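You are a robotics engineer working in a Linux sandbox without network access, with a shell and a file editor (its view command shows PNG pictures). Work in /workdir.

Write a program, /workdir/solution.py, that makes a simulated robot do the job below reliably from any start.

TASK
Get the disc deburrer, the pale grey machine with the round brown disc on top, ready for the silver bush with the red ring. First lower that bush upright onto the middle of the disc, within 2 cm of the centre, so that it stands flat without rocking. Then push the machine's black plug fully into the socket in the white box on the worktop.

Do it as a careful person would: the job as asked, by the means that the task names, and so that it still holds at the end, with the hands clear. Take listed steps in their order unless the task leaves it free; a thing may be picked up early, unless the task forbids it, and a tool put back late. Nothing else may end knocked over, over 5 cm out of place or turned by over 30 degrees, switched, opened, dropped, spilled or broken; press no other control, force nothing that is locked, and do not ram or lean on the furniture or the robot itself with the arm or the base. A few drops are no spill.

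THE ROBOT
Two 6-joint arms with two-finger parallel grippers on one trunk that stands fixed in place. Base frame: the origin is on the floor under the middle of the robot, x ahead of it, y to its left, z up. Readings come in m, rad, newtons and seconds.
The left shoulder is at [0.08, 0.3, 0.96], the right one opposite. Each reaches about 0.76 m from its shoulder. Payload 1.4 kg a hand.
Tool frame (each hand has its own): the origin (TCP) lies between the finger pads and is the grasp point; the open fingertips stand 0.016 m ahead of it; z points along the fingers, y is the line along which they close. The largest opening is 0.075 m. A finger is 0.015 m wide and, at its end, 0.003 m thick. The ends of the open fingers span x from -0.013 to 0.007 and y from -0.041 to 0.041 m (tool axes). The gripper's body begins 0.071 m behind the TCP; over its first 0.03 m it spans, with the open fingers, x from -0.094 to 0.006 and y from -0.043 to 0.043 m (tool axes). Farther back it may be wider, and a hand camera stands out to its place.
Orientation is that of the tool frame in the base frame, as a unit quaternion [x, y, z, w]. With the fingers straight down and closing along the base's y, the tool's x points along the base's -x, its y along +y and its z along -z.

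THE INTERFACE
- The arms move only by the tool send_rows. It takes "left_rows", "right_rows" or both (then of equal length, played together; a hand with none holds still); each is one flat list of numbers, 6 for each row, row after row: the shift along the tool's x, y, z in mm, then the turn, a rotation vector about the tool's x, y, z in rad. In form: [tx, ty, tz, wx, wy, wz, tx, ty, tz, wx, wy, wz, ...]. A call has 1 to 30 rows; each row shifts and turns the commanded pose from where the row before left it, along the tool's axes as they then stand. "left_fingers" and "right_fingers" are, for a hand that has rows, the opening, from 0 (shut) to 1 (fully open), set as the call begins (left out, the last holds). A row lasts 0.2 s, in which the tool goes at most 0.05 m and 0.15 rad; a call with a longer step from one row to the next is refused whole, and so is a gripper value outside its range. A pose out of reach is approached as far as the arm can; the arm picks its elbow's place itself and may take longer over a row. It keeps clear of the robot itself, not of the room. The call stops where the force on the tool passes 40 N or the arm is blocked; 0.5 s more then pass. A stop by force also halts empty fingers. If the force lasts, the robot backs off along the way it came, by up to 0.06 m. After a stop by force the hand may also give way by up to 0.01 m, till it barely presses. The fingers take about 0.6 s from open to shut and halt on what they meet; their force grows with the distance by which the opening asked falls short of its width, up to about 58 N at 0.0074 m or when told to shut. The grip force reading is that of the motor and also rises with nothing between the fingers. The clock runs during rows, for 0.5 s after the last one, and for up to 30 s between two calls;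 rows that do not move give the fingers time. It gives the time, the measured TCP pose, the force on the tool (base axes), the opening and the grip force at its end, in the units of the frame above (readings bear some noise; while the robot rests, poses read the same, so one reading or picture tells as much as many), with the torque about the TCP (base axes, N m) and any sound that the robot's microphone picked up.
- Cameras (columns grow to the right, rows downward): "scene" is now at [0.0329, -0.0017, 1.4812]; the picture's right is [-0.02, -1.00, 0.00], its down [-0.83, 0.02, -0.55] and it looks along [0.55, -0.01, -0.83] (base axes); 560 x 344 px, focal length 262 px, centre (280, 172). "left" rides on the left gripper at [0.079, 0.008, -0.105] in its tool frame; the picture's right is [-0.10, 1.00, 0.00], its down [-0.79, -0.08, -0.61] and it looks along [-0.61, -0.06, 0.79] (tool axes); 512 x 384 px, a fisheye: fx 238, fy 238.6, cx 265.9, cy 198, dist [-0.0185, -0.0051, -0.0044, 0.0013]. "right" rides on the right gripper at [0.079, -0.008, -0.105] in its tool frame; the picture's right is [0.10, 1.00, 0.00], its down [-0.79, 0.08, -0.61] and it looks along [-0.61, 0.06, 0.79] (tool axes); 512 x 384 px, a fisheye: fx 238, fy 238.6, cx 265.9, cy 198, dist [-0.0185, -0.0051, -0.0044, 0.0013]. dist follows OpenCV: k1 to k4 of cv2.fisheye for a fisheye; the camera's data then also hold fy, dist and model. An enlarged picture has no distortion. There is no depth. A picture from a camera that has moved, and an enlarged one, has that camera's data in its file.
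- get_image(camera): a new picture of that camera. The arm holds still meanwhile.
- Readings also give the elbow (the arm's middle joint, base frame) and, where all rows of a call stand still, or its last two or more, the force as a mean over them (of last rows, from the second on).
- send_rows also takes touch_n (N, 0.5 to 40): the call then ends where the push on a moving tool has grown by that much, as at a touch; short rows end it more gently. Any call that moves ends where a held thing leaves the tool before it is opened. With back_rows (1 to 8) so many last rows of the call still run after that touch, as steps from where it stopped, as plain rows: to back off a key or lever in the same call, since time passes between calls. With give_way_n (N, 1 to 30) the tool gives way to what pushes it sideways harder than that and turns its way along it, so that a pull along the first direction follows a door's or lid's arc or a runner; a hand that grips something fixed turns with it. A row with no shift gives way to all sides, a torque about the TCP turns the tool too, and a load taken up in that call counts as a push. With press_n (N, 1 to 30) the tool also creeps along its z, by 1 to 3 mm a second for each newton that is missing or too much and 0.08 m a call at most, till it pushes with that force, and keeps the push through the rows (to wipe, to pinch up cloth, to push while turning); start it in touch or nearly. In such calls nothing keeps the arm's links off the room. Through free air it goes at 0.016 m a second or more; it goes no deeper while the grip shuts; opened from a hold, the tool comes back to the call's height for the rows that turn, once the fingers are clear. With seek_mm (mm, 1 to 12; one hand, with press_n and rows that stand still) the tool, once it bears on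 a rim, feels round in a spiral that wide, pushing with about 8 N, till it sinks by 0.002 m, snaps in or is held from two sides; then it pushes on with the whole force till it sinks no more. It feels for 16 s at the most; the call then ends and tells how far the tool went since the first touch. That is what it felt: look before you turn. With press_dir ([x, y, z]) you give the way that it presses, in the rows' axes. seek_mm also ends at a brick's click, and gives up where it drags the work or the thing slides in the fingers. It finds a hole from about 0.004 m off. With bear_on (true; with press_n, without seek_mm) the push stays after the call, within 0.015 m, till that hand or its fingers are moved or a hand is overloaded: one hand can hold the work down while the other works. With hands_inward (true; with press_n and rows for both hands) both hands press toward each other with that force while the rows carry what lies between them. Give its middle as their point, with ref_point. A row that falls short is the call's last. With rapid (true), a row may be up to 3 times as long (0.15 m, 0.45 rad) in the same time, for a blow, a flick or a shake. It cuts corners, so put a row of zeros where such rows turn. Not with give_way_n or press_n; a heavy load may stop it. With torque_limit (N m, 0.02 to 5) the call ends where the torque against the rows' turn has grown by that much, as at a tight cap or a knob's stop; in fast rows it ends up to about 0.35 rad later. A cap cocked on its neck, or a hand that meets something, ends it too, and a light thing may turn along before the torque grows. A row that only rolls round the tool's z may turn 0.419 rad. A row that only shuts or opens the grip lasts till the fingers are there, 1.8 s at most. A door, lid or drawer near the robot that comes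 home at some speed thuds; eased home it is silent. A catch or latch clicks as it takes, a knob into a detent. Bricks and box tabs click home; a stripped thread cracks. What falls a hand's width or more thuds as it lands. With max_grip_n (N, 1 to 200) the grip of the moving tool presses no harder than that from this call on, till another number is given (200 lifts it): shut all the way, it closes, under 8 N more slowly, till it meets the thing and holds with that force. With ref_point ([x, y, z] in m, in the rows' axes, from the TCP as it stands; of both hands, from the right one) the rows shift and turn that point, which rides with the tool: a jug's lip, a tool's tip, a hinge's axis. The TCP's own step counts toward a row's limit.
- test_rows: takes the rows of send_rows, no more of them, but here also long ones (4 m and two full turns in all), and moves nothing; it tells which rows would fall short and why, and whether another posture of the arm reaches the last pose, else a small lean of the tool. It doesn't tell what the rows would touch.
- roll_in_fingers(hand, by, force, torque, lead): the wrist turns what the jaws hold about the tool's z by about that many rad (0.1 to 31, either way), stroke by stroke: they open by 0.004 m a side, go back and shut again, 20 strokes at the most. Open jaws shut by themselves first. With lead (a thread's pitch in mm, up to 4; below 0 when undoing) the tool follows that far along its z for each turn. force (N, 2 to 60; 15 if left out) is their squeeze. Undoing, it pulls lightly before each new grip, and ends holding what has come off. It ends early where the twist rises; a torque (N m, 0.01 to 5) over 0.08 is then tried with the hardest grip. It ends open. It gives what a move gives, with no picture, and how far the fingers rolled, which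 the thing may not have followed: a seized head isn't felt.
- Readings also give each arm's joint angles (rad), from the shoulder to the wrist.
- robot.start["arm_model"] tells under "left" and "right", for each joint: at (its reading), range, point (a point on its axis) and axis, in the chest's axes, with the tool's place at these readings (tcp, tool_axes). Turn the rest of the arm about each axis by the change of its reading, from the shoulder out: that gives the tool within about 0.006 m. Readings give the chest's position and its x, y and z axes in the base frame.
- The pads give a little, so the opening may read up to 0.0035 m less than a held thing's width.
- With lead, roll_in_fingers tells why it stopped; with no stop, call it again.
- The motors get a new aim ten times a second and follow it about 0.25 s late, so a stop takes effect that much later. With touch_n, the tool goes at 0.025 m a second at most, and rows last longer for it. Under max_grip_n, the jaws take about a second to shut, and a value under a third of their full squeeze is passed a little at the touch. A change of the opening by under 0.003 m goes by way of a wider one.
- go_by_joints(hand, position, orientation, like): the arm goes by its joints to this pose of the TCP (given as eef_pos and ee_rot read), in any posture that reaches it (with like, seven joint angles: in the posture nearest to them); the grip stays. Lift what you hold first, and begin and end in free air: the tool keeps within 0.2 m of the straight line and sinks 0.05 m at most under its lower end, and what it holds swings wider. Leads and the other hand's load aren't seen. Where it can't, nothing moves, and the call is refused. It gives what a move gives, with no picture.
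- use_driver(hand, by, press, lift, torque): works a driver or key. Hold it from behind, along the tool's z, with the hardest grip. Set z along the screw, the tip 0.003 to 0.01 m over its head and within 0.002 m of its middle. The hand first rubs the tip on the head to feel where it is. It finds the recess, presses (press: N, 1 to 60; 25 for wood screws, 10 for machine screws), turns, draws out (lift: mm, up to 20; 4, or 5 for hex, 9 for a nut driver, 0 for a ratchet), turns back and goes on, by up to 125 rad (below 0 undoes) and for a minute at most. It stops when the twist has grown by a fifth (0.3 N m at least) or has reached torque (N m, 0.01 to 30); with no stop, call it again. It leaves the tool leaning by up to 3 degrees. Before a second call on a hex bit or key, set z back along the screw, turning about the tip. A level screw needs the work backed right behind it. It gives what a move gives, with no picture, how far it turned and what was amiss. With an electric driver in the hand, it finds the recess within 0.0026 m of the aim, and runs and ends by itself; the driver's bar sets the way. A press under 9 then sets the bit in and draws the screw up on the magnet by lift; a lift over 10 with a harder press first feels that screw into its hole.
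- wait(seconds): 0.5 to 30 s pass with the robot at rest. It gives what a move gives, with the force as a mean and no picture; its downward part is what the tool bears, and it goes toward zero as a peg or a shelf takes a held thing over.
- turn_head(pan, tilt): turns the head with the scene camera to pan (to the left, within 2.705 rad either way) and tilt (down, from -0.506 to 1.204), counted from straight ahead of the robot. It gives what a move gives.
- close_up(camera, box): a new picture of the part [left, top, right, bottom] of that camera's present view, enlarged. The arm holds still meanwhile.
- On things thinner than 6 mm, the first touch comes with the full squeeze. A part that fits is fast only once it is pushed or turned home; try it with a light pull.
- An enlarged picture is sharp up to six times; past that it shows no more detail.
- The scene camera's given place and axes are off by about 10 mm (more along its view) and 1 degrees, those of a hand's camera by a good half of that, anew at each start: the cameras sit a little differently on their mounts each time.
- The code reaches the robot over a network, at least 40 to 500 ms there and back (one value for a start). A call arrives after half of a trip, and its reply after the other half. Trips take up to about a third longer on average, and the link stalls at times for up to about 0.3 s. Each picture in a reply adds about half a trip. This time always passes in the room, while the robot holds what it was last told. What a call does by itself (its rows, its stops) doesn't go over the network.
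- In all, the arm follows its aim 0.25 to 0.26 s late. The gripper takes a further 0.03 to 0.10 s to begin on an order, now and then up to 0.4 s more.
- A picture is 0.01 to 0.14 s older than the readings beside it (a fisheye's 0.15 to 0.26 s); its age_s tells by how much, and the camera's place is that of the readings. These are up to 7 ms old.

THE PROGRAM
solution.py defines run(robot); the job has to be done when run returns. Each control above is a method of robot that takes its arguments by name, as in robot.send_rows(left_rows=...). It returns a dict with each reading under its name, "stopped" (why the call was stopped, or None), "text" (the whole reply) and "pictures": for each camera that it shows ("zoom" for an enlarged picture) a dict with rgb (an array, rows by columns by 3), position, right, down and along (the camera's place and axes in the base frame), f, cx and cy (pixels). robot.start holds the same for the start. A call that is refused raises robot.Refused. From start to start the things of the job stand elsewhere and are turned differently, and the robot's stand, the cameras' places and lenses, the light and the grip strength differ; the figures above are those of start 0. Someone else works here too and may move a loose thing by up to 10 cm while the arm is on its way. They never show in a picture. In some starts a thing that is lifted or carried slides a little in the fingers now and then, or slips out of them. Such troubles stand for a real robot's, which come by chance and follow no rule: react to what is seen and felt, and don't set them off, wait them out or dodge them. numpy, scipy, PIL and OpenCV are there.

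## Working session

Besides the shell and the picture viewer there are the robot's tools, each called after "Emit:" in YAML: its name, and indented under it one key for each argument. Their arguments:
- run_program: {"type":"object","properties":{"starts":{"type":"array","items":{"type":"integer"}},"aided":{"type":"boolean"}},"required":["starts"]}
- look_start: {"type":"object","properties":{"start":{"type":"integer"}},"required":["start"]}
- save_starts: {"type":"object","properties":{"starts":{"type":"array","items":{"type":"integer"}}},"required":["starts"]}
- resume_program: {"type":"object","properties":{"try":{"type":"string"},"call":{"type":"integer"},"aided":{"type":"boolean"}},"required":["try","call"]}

Start 0 reads:
time_s: 0.0
left_eef_pos: [0.397, 0.3, 0.8849]
left_ee_rot: [0.001, 1.0, -0.004, 0.0]
left_ft_force: [-0.5, 0.1, -0.6]
left_wrist_torque: [-0.02, 0.01, 0.0]
left_gripper_width: 0.075
left_gripper_force: 0.1
left_joint angles: [-0.003, 0.466, 0.0, 1.628, 1.047, 1.562, -0.005]
left_elbow: [0.1989, 0.3, 1.196]
right_eef_pos: [0.3964, -0.3013, 0.8844]
right_ee_rot: [0.0, 1.0, 0.001, 0.0]
right_ft_force: [-0.1, 0.2, -0.3]
right_wrist_torque: [0.02, 0.01, 0.02]
right_gripper_width: 0.075
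right_gripper_force: 0.0
right_joint angles: [-0.003, 0.466, 0.0, 1.63, 1.045, 1.569, -0.005]
right_elbow: [0.199, -0.301, 1.1962]
chest position: [-0.0001, -0.0002, 0.9599]
chest axes: [[1.0, 0.0, 0.0], [0.0, 1.0, 0.0], [0.0, 0.0, 1.0]]
head pan, tilt: [-0.021, 0.986]
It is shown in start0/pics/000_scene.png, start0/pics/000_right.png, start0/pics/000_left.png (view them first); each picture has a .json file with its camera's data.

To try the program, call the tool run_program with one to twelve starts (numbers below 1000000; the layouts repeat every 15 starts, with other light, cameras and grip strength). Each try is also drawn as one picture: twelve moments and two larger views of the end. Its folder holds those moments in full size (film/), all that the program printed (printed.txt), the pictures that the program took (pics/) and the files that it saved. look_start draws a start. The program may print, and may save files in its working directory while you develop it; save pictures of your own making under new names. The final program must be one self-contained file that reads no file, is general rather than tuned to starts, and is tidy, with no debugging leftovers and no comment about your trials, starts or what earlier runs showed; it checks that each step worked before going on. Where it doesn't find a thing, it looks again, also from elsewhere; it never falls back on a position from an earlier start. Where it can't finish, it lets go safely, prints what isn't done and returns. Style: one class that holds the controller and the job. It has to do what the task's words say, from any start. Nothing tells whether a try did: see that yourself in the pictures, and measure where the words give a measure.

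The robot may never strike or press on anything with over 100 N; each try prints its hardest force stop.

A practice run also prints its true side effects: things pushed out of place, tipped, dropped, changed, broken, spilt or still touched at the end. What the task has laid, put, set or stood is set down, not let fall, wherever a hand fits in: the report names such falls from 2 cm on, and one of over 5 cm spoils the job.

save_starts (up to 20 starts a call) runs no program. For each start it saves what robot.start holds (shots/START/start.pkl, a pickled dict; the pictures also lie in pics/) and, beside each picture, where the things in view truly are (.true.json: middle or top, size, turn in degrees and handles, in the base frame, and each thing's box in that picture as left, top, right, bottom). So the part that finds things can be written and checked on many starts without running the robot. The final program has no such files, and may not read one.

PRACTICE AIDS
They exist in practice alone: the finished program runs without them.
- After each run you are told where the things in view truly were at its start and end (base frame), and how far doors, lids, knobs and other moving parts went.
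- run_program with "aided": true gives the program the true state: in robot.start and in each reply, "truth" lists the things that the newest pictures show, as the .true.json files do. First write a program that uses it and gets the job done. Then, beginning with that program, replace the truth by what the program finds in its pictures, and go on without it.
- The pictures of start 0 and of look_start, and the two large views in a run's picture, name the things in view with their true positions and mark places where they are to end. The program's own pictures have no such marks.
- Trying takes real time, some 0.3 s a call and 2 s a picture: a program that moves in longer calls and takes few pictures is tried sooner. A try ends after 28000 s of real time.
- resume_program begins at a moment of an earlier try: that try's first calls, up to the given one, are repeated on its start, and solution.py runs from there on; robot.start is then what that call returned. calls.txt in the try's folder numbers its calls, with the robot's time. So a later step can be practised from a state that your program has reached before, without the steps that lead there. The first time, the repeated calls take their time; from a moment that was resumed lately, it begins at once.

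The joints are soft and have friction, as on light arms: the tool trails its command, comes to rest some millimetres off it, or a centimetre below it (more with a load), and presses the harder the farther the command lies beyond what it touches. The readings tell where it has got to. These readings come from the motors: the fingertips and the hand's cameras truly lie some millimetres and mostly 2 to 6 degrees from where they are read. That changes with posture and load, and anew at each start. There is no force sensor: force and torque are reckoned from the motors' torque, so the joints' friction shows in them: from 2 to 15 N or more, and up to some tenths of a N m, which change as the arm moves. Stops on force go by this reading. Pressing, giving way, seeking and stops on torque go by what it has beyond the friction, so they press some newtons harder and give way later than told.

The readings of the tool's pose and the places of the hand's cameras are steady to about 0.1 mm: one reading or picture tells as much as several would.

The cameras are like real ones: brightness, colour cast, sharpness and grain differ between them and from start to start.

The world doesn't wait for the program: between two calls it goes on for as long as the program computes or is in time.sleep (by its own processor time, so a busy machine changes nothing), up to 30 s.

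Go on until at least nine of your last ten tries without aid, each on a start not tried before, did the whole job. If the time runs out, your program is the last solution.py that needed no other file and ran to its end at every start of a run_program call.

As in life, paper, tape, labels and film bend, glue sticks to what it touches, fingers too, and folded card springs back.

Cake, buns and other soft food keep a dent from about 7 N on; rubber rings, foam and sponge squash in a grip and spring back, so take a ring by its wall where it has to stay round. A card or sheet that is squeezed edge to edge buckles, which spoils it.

```bash
cd /workdir; ls -laR . | head -50; cat start0/pics/*.json; nproc; python3 -c "import cv2, numpy, scipy; print(cv2.__version__, numpy.__version__, scipy.__version__)"; python3 --version
```

```text
.:
total 16
drwxr-xr-x  4 agent agent 4096 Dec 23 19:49 .
drwxr-xr-x 22 root  root  4096 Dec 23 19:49 ..
drwxr-xr-x  2 agent agent 4096 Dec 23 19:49 pics
drwxr-xr-x  3 agent agent 4096 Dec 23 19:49 start0

./pics:
total 8
drwxr-xr-x 2 agent agent 4096 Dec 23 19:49 .
drwxr-xr-x 4 agent agent 4096 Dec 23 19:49 ..

./start0:
total 12
drwxr-xr-x 3 agent agent 4096 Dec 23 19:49 .
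drwxr-xr-x 4 agent agent 4096 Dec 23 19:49 ..
drwxr-xr-x 2 agent agent 4096 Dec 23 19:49 pics

./start0/pics:
total 796
drwxr-xr-x 2 agent agent   4096 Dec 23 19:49 .
drwxr-xr-x 3 agent agent   4096 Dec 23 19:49 ..
-rw-r--r-- 1 agent agent    278 Jan  1  1970 000_left.json
-rw-r--r-- 1 agent agent 232339 Jan  1  1970 000_left.png
-rw-r--r-- 1 agent agent    277 Jan  1  1970 000_right.json
-rw-r--r-- 1 agent agent 281556 Jan  1  1970 000_right.png
-rw-r--r-- 1 agent agent    200 Jan  1  1970 000_scene.json
-rw-r--r-- 1 agent agent 276622 Jan  1  1970 000_scene.png
{"position": [0.3181, 0.3083, 0.9909], "right": [0.1004, 0.9949, -0.0093], "down": [0.7868, -0.0736, 0.6129], "along": [0.6091, -0.0688, -0.7901], "f": 238.0, "cx": 265.9, "cy": 198.0, "fy": 238.6, "dist": [-0.0185, -0.0051, -0.0044, 0.0013], "model": "fisheye", "age_s": 0.208}{"position": [0.3166, -0.3081, 0.9892], "right": [-0.0969, 0.9953, 0.0017], "down": [0.7875, 0.0757, 0.6116], "along": [0.6087, 0.0606, -0.7911], "f": 238.0, "cx": 265.9, "cy": 198.0, "fy": 238.6, "dist": [-0.0185, -0.0051, -0.0044, 0.0013], "model": "fisheye", "age_s": 0.227}{"position": [0.0329, -0.0017, 1.4812], "right": [-0.0206, -0.9998, 0.0], "down": [-0.8333, 0.0172, -0.5525], "along": [0.5524, -0.0114, -0.8335], "f": 262.1, "cx": 280.0, "cy": 172.0, "age_s": 0.086}2
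4.12.0 2.3.5 1.16.1
Python 3.13.15
```

View /workdir/start0/pics/000_scene.png

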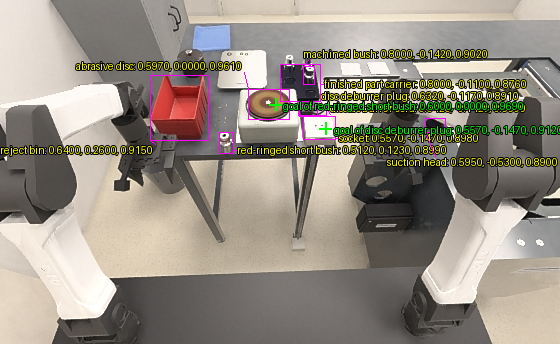

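View /workdir/start0/pics/000_right.png

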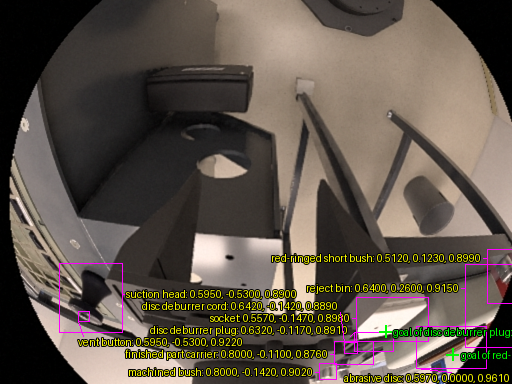

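View /workdir/start0/pics/000_left.png

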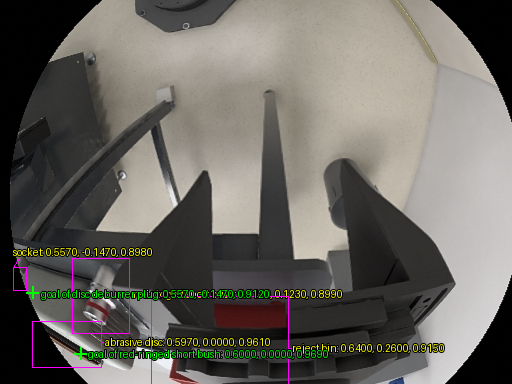

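Emit:
save_starts:
  starts: [0,1,2,3,4,5,6,7,8,9,10,11,12,13,14]

```text
shots/0: start.pkl, pics/000_scene.true.json, pics/000_right.true.json, pics/000_left.true.json
shots/1: start.pkl, pics/000_scene.true.json, pics/000_right.true.json, pics/000_left.true.json
shots/2: start.pkl, pics/000_scene.true.json, pics/000_right.true.json, pics/000_left.true.json
shots/3: start.pkl, pics/000_scene.true.json, pics/000_right.true.json, pics/000_left.true.json
shots/4: start.pkl, pics/000_scene.true.json, pics/000_right.true.json, pics/000_left.true.json
shots/5: start.pkl, pics/000_scene.true.json, pics/000_right.true.json, pics/000_left.true.json
shots/6: start.pkl, pics/000_scene.true.json, pics/000_right.true.json, pics/000_left.true.json
shots/7: start.pkl, pics/000_scene.true.json, pics/000_right.true.json, pics/000_left.true.json
shots/8: start.pkl, pics/000_scene.true.json, pics/000_right.true.json, pics/000_left.true.json
shots/9: start.pkl, pics/000_scene.true.json, pics/000_right.true.json, pics/000_left.true.json
shots/10: start.pkl, pics/000_scene.true.json, pics/000_right.true.json, pics/000_left.true.json
shots/11: start.pkl, pics/000_scene.true.json, pics/000_right.true.json, pics/000_left.true.json
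shots/12: start.pkl, pics/000_scene.true.json, pics/000_right.true.json, pics/000_left.true.json
shots/13: start.pkl, pics/000_scene.true.json, pics/000_right.true.json, pics/000_left.true.json
shots/14: start.pkl, pics/000_scene.true.json, pics/000_right.true.json, pics/000_left.true.json
```

Emit:
look_start:
  start: 1

```text
time_s: 0.0
left_eef_pos: [0.3971, 0.2993, 0.8856]
left_ee_rot: [0.005, 1.0, 0.004, 0.001]
left_ft_force: [0.2, -0.4, -0.1]
left_wrist_torque: [-0.01, -0.05, 0.0]
left_gripper_width: 0.075
left_gripper_force: 0.1
left_joint angles: [0.007, 0.464, 0.0, 1.627, 1.047, 1.578, -0.005]
left_elbow: [0.1981, 0.299, 1.1959]
right_eef_pos: [0.3979, -0.3003, 0.8847]
right_ee_rot: [0.0, 1.0, 0.003, 0.002]
right_ft_force: [-0.2, -0.2, 0.5]
right_wrist_torque: [0.0, -0.01, 0.0]
right_gripper_width: 0.075
right_gripper_force: 0.2
right_joint angles: [-0.003, 0.468, 0.0, 1.627, 1.044, 1.566, -0.003]
right_elbow: [0.1991, -0.2999, 1.1959]
chest position: [-0.0002, 0.0001, 0.96]
chest axes: [[1.0, 0.0, 0.0], [0.0, 1.0, 0.0], [0.0, 0.0, 1.0]]
head pan, tilt: [0.257, 0.794]
pictures: runs/002_start1/pics/000_scene.png, runs/002_start1/pics/000_right.png, runs/002_start1/pics/000_left.png
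```

```bash
cd /workdir; cat shots/0/pics/000_scene.true.json; echo; python3 -c "
import pickle
d=pickle.load(open('shots/0/start.pkl','rb'))
for k,v in d.items():
    if k=='pictures':
        for c,p in v.items(): print(c,{a:(b if a!='rgb' else b.shape) for a,b in p.items()})
    else: print(repr(k),':',v)
"
```

```text
{"time_s": 0.0, "things": [{"name": "red-ringed short bush", "centre": [0.512, 0.123, 0.899], "size": [0.035, 0.035, 0.057], "yaw": 118.0, "tilt": 0, "foot_top_z": [0.87, 0.927], "box": [219, 132, 233, 153]}, {"name": "abrasive disc", "centre": [0.597, 0.0, 0.961], "moves": "turns", "axis": [0.0, 0.0, 1.0], "pivot": [0.597, 0.0, 0.955], "now": 0.0, "shut_open": [0.0, 360.0], "box": [248, 89, 289, 119]}, {"name": "disc deburrer plug", "centre": [0.632, -0.117, 0.891], "size": [0.036, 0.04, 0.043], "yaw": -1.0, "tilt": 2, "foot_top_z": [0.869, 0.914], "box": [299, 104, 317, 116]}, {"name": "socket", "centre": [0.557, -0.147, 0.898], "size": [0.084, 0.084, 0.022], "yaw": 90.0, "tilt": 0, "foot_top_z": [0.887, 0.909], "box": [303, 116, 335, 139]}, {"name": "reject bin", "centre": [0.64, 0.26, 0.915], "size": [0.12, 0.19, 0.09], "yaw": 90.0, "tilt": 0, "foot_top_z": [0.87, 0.96], "handles": [[0.732, 0.26, 0.915]], "box": [150, 75, 208, 140]}, {"name": "disc deburrer cord", "centre": [0.642, -0.142, 0.889], "corners": [[0.635, -0.175, 0.905], [0.637, -0.176, 0.898], [0.655, -0.088, 0.89], [0.655, -0.088, 0.89]], "top_z": 0.914, "box": [298, 106, 326, 115]}, {"name": "suction head", "centre": [0.595, -0.53, 0.89], "size": [0.057, 0.057, 0.06], "yaw": 90.0, "tilt": 0, "foot_top_z": [0.86, 0.92], "box": [425, 118, 445, 132]}, {"name": "vent button", "centre": [0.595, -0.53, 0.922], "handles": [[0.595, -0.53, 0.925]], "moves": "slides", "axis": [0.0, 0.0, -1.0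], "now": -0.0, "shut_open": [0.0, 0.003]}, {"name": "machined bush", "centre": [0.8, -0.142, 0.902], "size": [0.035, 0.035, 0.058], "yaw": 90.0, "tilt": 0, "foot_top_z": [0.873, 0.931], "box": [303, 66, 314, 84]}, {"name": "finished part carrier", "centre": [0.8, -0.11, 0.876], "size": [0.127, 0.185, 0.013], "yaw": 90.0, "tilt": 0, "foot_top_z": [0.87, 0.883], "box": [280, 64, 320, 101]}]}
'stopped' : None
'text' : time_s: 0.0
left_eef_pos: [0.397, 0.3, 0.8849]
left_ee_rot: [0.001, 1.0, -0.004, 0.0]
left_ft_force: [-0.5, 0.1, -0.6]
left_wrist_torque: [-0.02, 0.01, 0.0]
left_gripper_width: 0.075
left_gripper_force: 0.1
left_joint angles: [-0.003, 0.466, 0.0, 1.628, 1.047, 1.562, -0.005]
left_elbow: [0.1989, 0.3, 1.196]
right_eef_pos: [0.3964, -0.3013, 0.8844]
right_ee_rot: [0.0, 1.0, 0.001, 0.0]
right_ft_force: [-0.1, 0.2, -0.3]
right_wrist_torque: [0.02, 0.01, 0.02]
right_gripper_width: 0.075
right_gripper_force: 0.0
right_joint angles: [-0.003, 0.466, 0.0, 1.63, 1.045, 1.569, -0.005]
right_elbow: [0.199, -0.301, 1.1962]
chest position: [-0.0001, -0.0002, 0.9599]
chest axes: [[1.0, 0.0, 0.0], [0.0, 1.0, 0.0], [0.0, 0.0, 1.0]]
head pan, tilt: [-0.021, 0.986]
'time_s' : 0.0
'left_eef_pos' : [0.397, 0.3, 0.8849]
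'left_ee_rot' : [0.001, 1.0, -0.004, 0.0]
'left_ft_force' : [-0.5, 0.1, -0.6]
'left_wrist_torque' : [-0.02, 0.01, 0.0]
'left_gripper_width' : 0.075
'left_gripper_force' : 0.1
'left_joint angles' : [-0.003, 0.466, 0.0, 1.628, 1.047, 1.562, -0.005]
'left_elbow' : [0.1989, 0.3, 1.196]
'right_eef_pos' : [0.3964, -0.3013, 0.8844]
'right_ee_rot' : [0.0, 1.0, 0.001, 0.0]
'right_ft_force' : [-0.1, 0.2, -0.3]
'right_wrist_torque' : [0.02, 0.01, 0.02]
'right_gripper_width' : 0.075
'right_gripper_force' : 0.0
'right_joint angles' : [-0.003, 0.466, 0.0, 1.63, 1.045, 1.569, -0.005]
'right_elbow' : [0.199, -0.301, 1.1962]
'chest position' : [-0.0001, -0.0002, 0.9599]
'chest axes' : [[1.0, 0.0, 0.0], [0.0, 1.0, 0.0], [0.0, 0.0, 1.0]]
'head pan, tilt' : [-0.021, 0.986]
scene {'position': array([ 0.0329, -0.0017,  1.4812]), 'right': array([-0.0206, -0.9998,  0.    ]), 'down': array([-0.8333,  0.0172, -0.5525]), 'along': array([ 0.5524, -0.0114, -0.8335]), 'f': 262.1, 'cx': 280.0, 'cy': 172.0, 'age_s': 0.086, 'rgb': (344, 560, 3)}
right {'position': array([ 0.3166, -0.3081,  0.9892]), 'right': array([-0.0969,  0.9953,  0.0017]), 'down': array([0.7875, 0.0757, 0.6116]), 'along': array([ 0.6087,  0.0606, -0.7911]), 'f': 238.0, 'cx': 265.9, 'cy': 198.0, 'fy': 238.6, 'dist': array([-0.0185, -0.0051, -0.0044,  0.0013]), 'model': 'fisheye', 'age_s': 0.227, 'rgb': (384, 512, 3)}
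left {'position': array([0.3181, 0.3083, 0.9909]), 'right': array([ 0.1004,  0.9949, -0.0093]), 'down': array([ 0.7868, -0.0736,  0.6129]), 'along': array([ 0.6091, -0.0688, -0.7901]), 'f': 238.0, 'cx': 265.9, 'cy': 198.0, 'fy': 238.6, 'dist': array([-0.0185, -0.0051, -0.0044,  0.0013]), 'model': 'fisheye', 'age_s': 0.208, 'rgb': (384, 512, 3)}
'arm_model' : {'left': {'at': [-0.00279, 0.4667, 0.0, 1.62769, 1.0472, 1.56207, -0.00489], 'range': [[-2.58309, 3.01942], [-1.53589, 2.05949], [0.0, 0.0], [0.03491, 3.05433], [-1.53589, 1.53589], [0.03491, 3.10669], [-2.05949, 2.05949]], 'point': [[0.06, 0.3, -0.0409], [0.08, 0.3, 0.0], [0.08, 0.3, 0.0], [0.1988, 0.3004, 0.2358], [0.441, 0.3011, 0.1652], [0.4805, 0.3012, 0.0912], [0.441, 0.3008, 0.0559]], 'axis': [[0.0, 0.0, -1.0], [-0.0029, 1.0, 0.0], [0.0, 0.0, 0.0], [-0.0029, 1.0, 0.0], [-0.0029, 1.0, 0.0], [1.0, 0.0029, 0.0], [0.0, 0.0088, 1.0]], 'slides': [False, False, False, False, False, False, False], 'tcp': [0.397, 0.2997, -0.0751], 'tool_axes': [[-1.0, 0.0021, 0.0], [0.0021, 1.0, -0.0088], [0.0, -0.0088, -1.0]]}, 'right': {'at': [-0.00419, 0.46653, 0.0, 1.63014, 1.0458, 1.56888, -0.00471], 'range': [[-2.58309, 3.01942], [-1.53589, 2.05949], [0.0, 0.0], [0.03491, 3.05433], [-1.53589, 1.53589], [0.03491, 3.10669], [-2.05949, 2.05949]], 'point': [[0.06, -0.3, -0.0409], [0.08, -0.3001, 0.0], [0.08, -0.3001, 0.0], [0.1987, -0.3006, 0.2358], [0.4407, -0.3016, 0.1647], [0.4802, -0.3017, 0.0907], [0.4407, -0.3015, 0.0554]], 'axis': [[0.0, 0.0, 1.0], [0.0042, 1.0, 0.0], [0.0, 0.0, 0.0], [0.0042, 1.0, 0.0], [0.0042, 1.0, 0.0], [-1.0, 0.0042, 0.0008], [-0.0008, 0.002, -1.0]], 'slides': [False, False, False, False, False, False, False], 'tcp': [0.3966, -0.3013, -0.0755], 'tool_axes': [[-1.0, -0.0006, 0.0007], [-0.0006, 1.0, 0.002],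 [-0.0008, 0.002, -1.0]]}}
```

```bash
cd /workdir; mkdir -p dev; python3 -c "
from PIL import Image
import pickle
ims=[pickle.load(open(f'shots/{i}/start.pkl','rb'))['pictures']['scene']['rgb'] for i in range(15)]
W=Image.new('RGB',(560*3,344*5))
for i,im in enumerate(ims): W.paste(Image.fromarray(im),((i%3)*560,(i//3)*344))
W.save('dev/all.png')
Image.fromarray(ims[0]).crop((130,10,410,180)).resize((1400,850),Image.BICUBIC).save('dev/z0.png')
"
```

```text
(no output)
```

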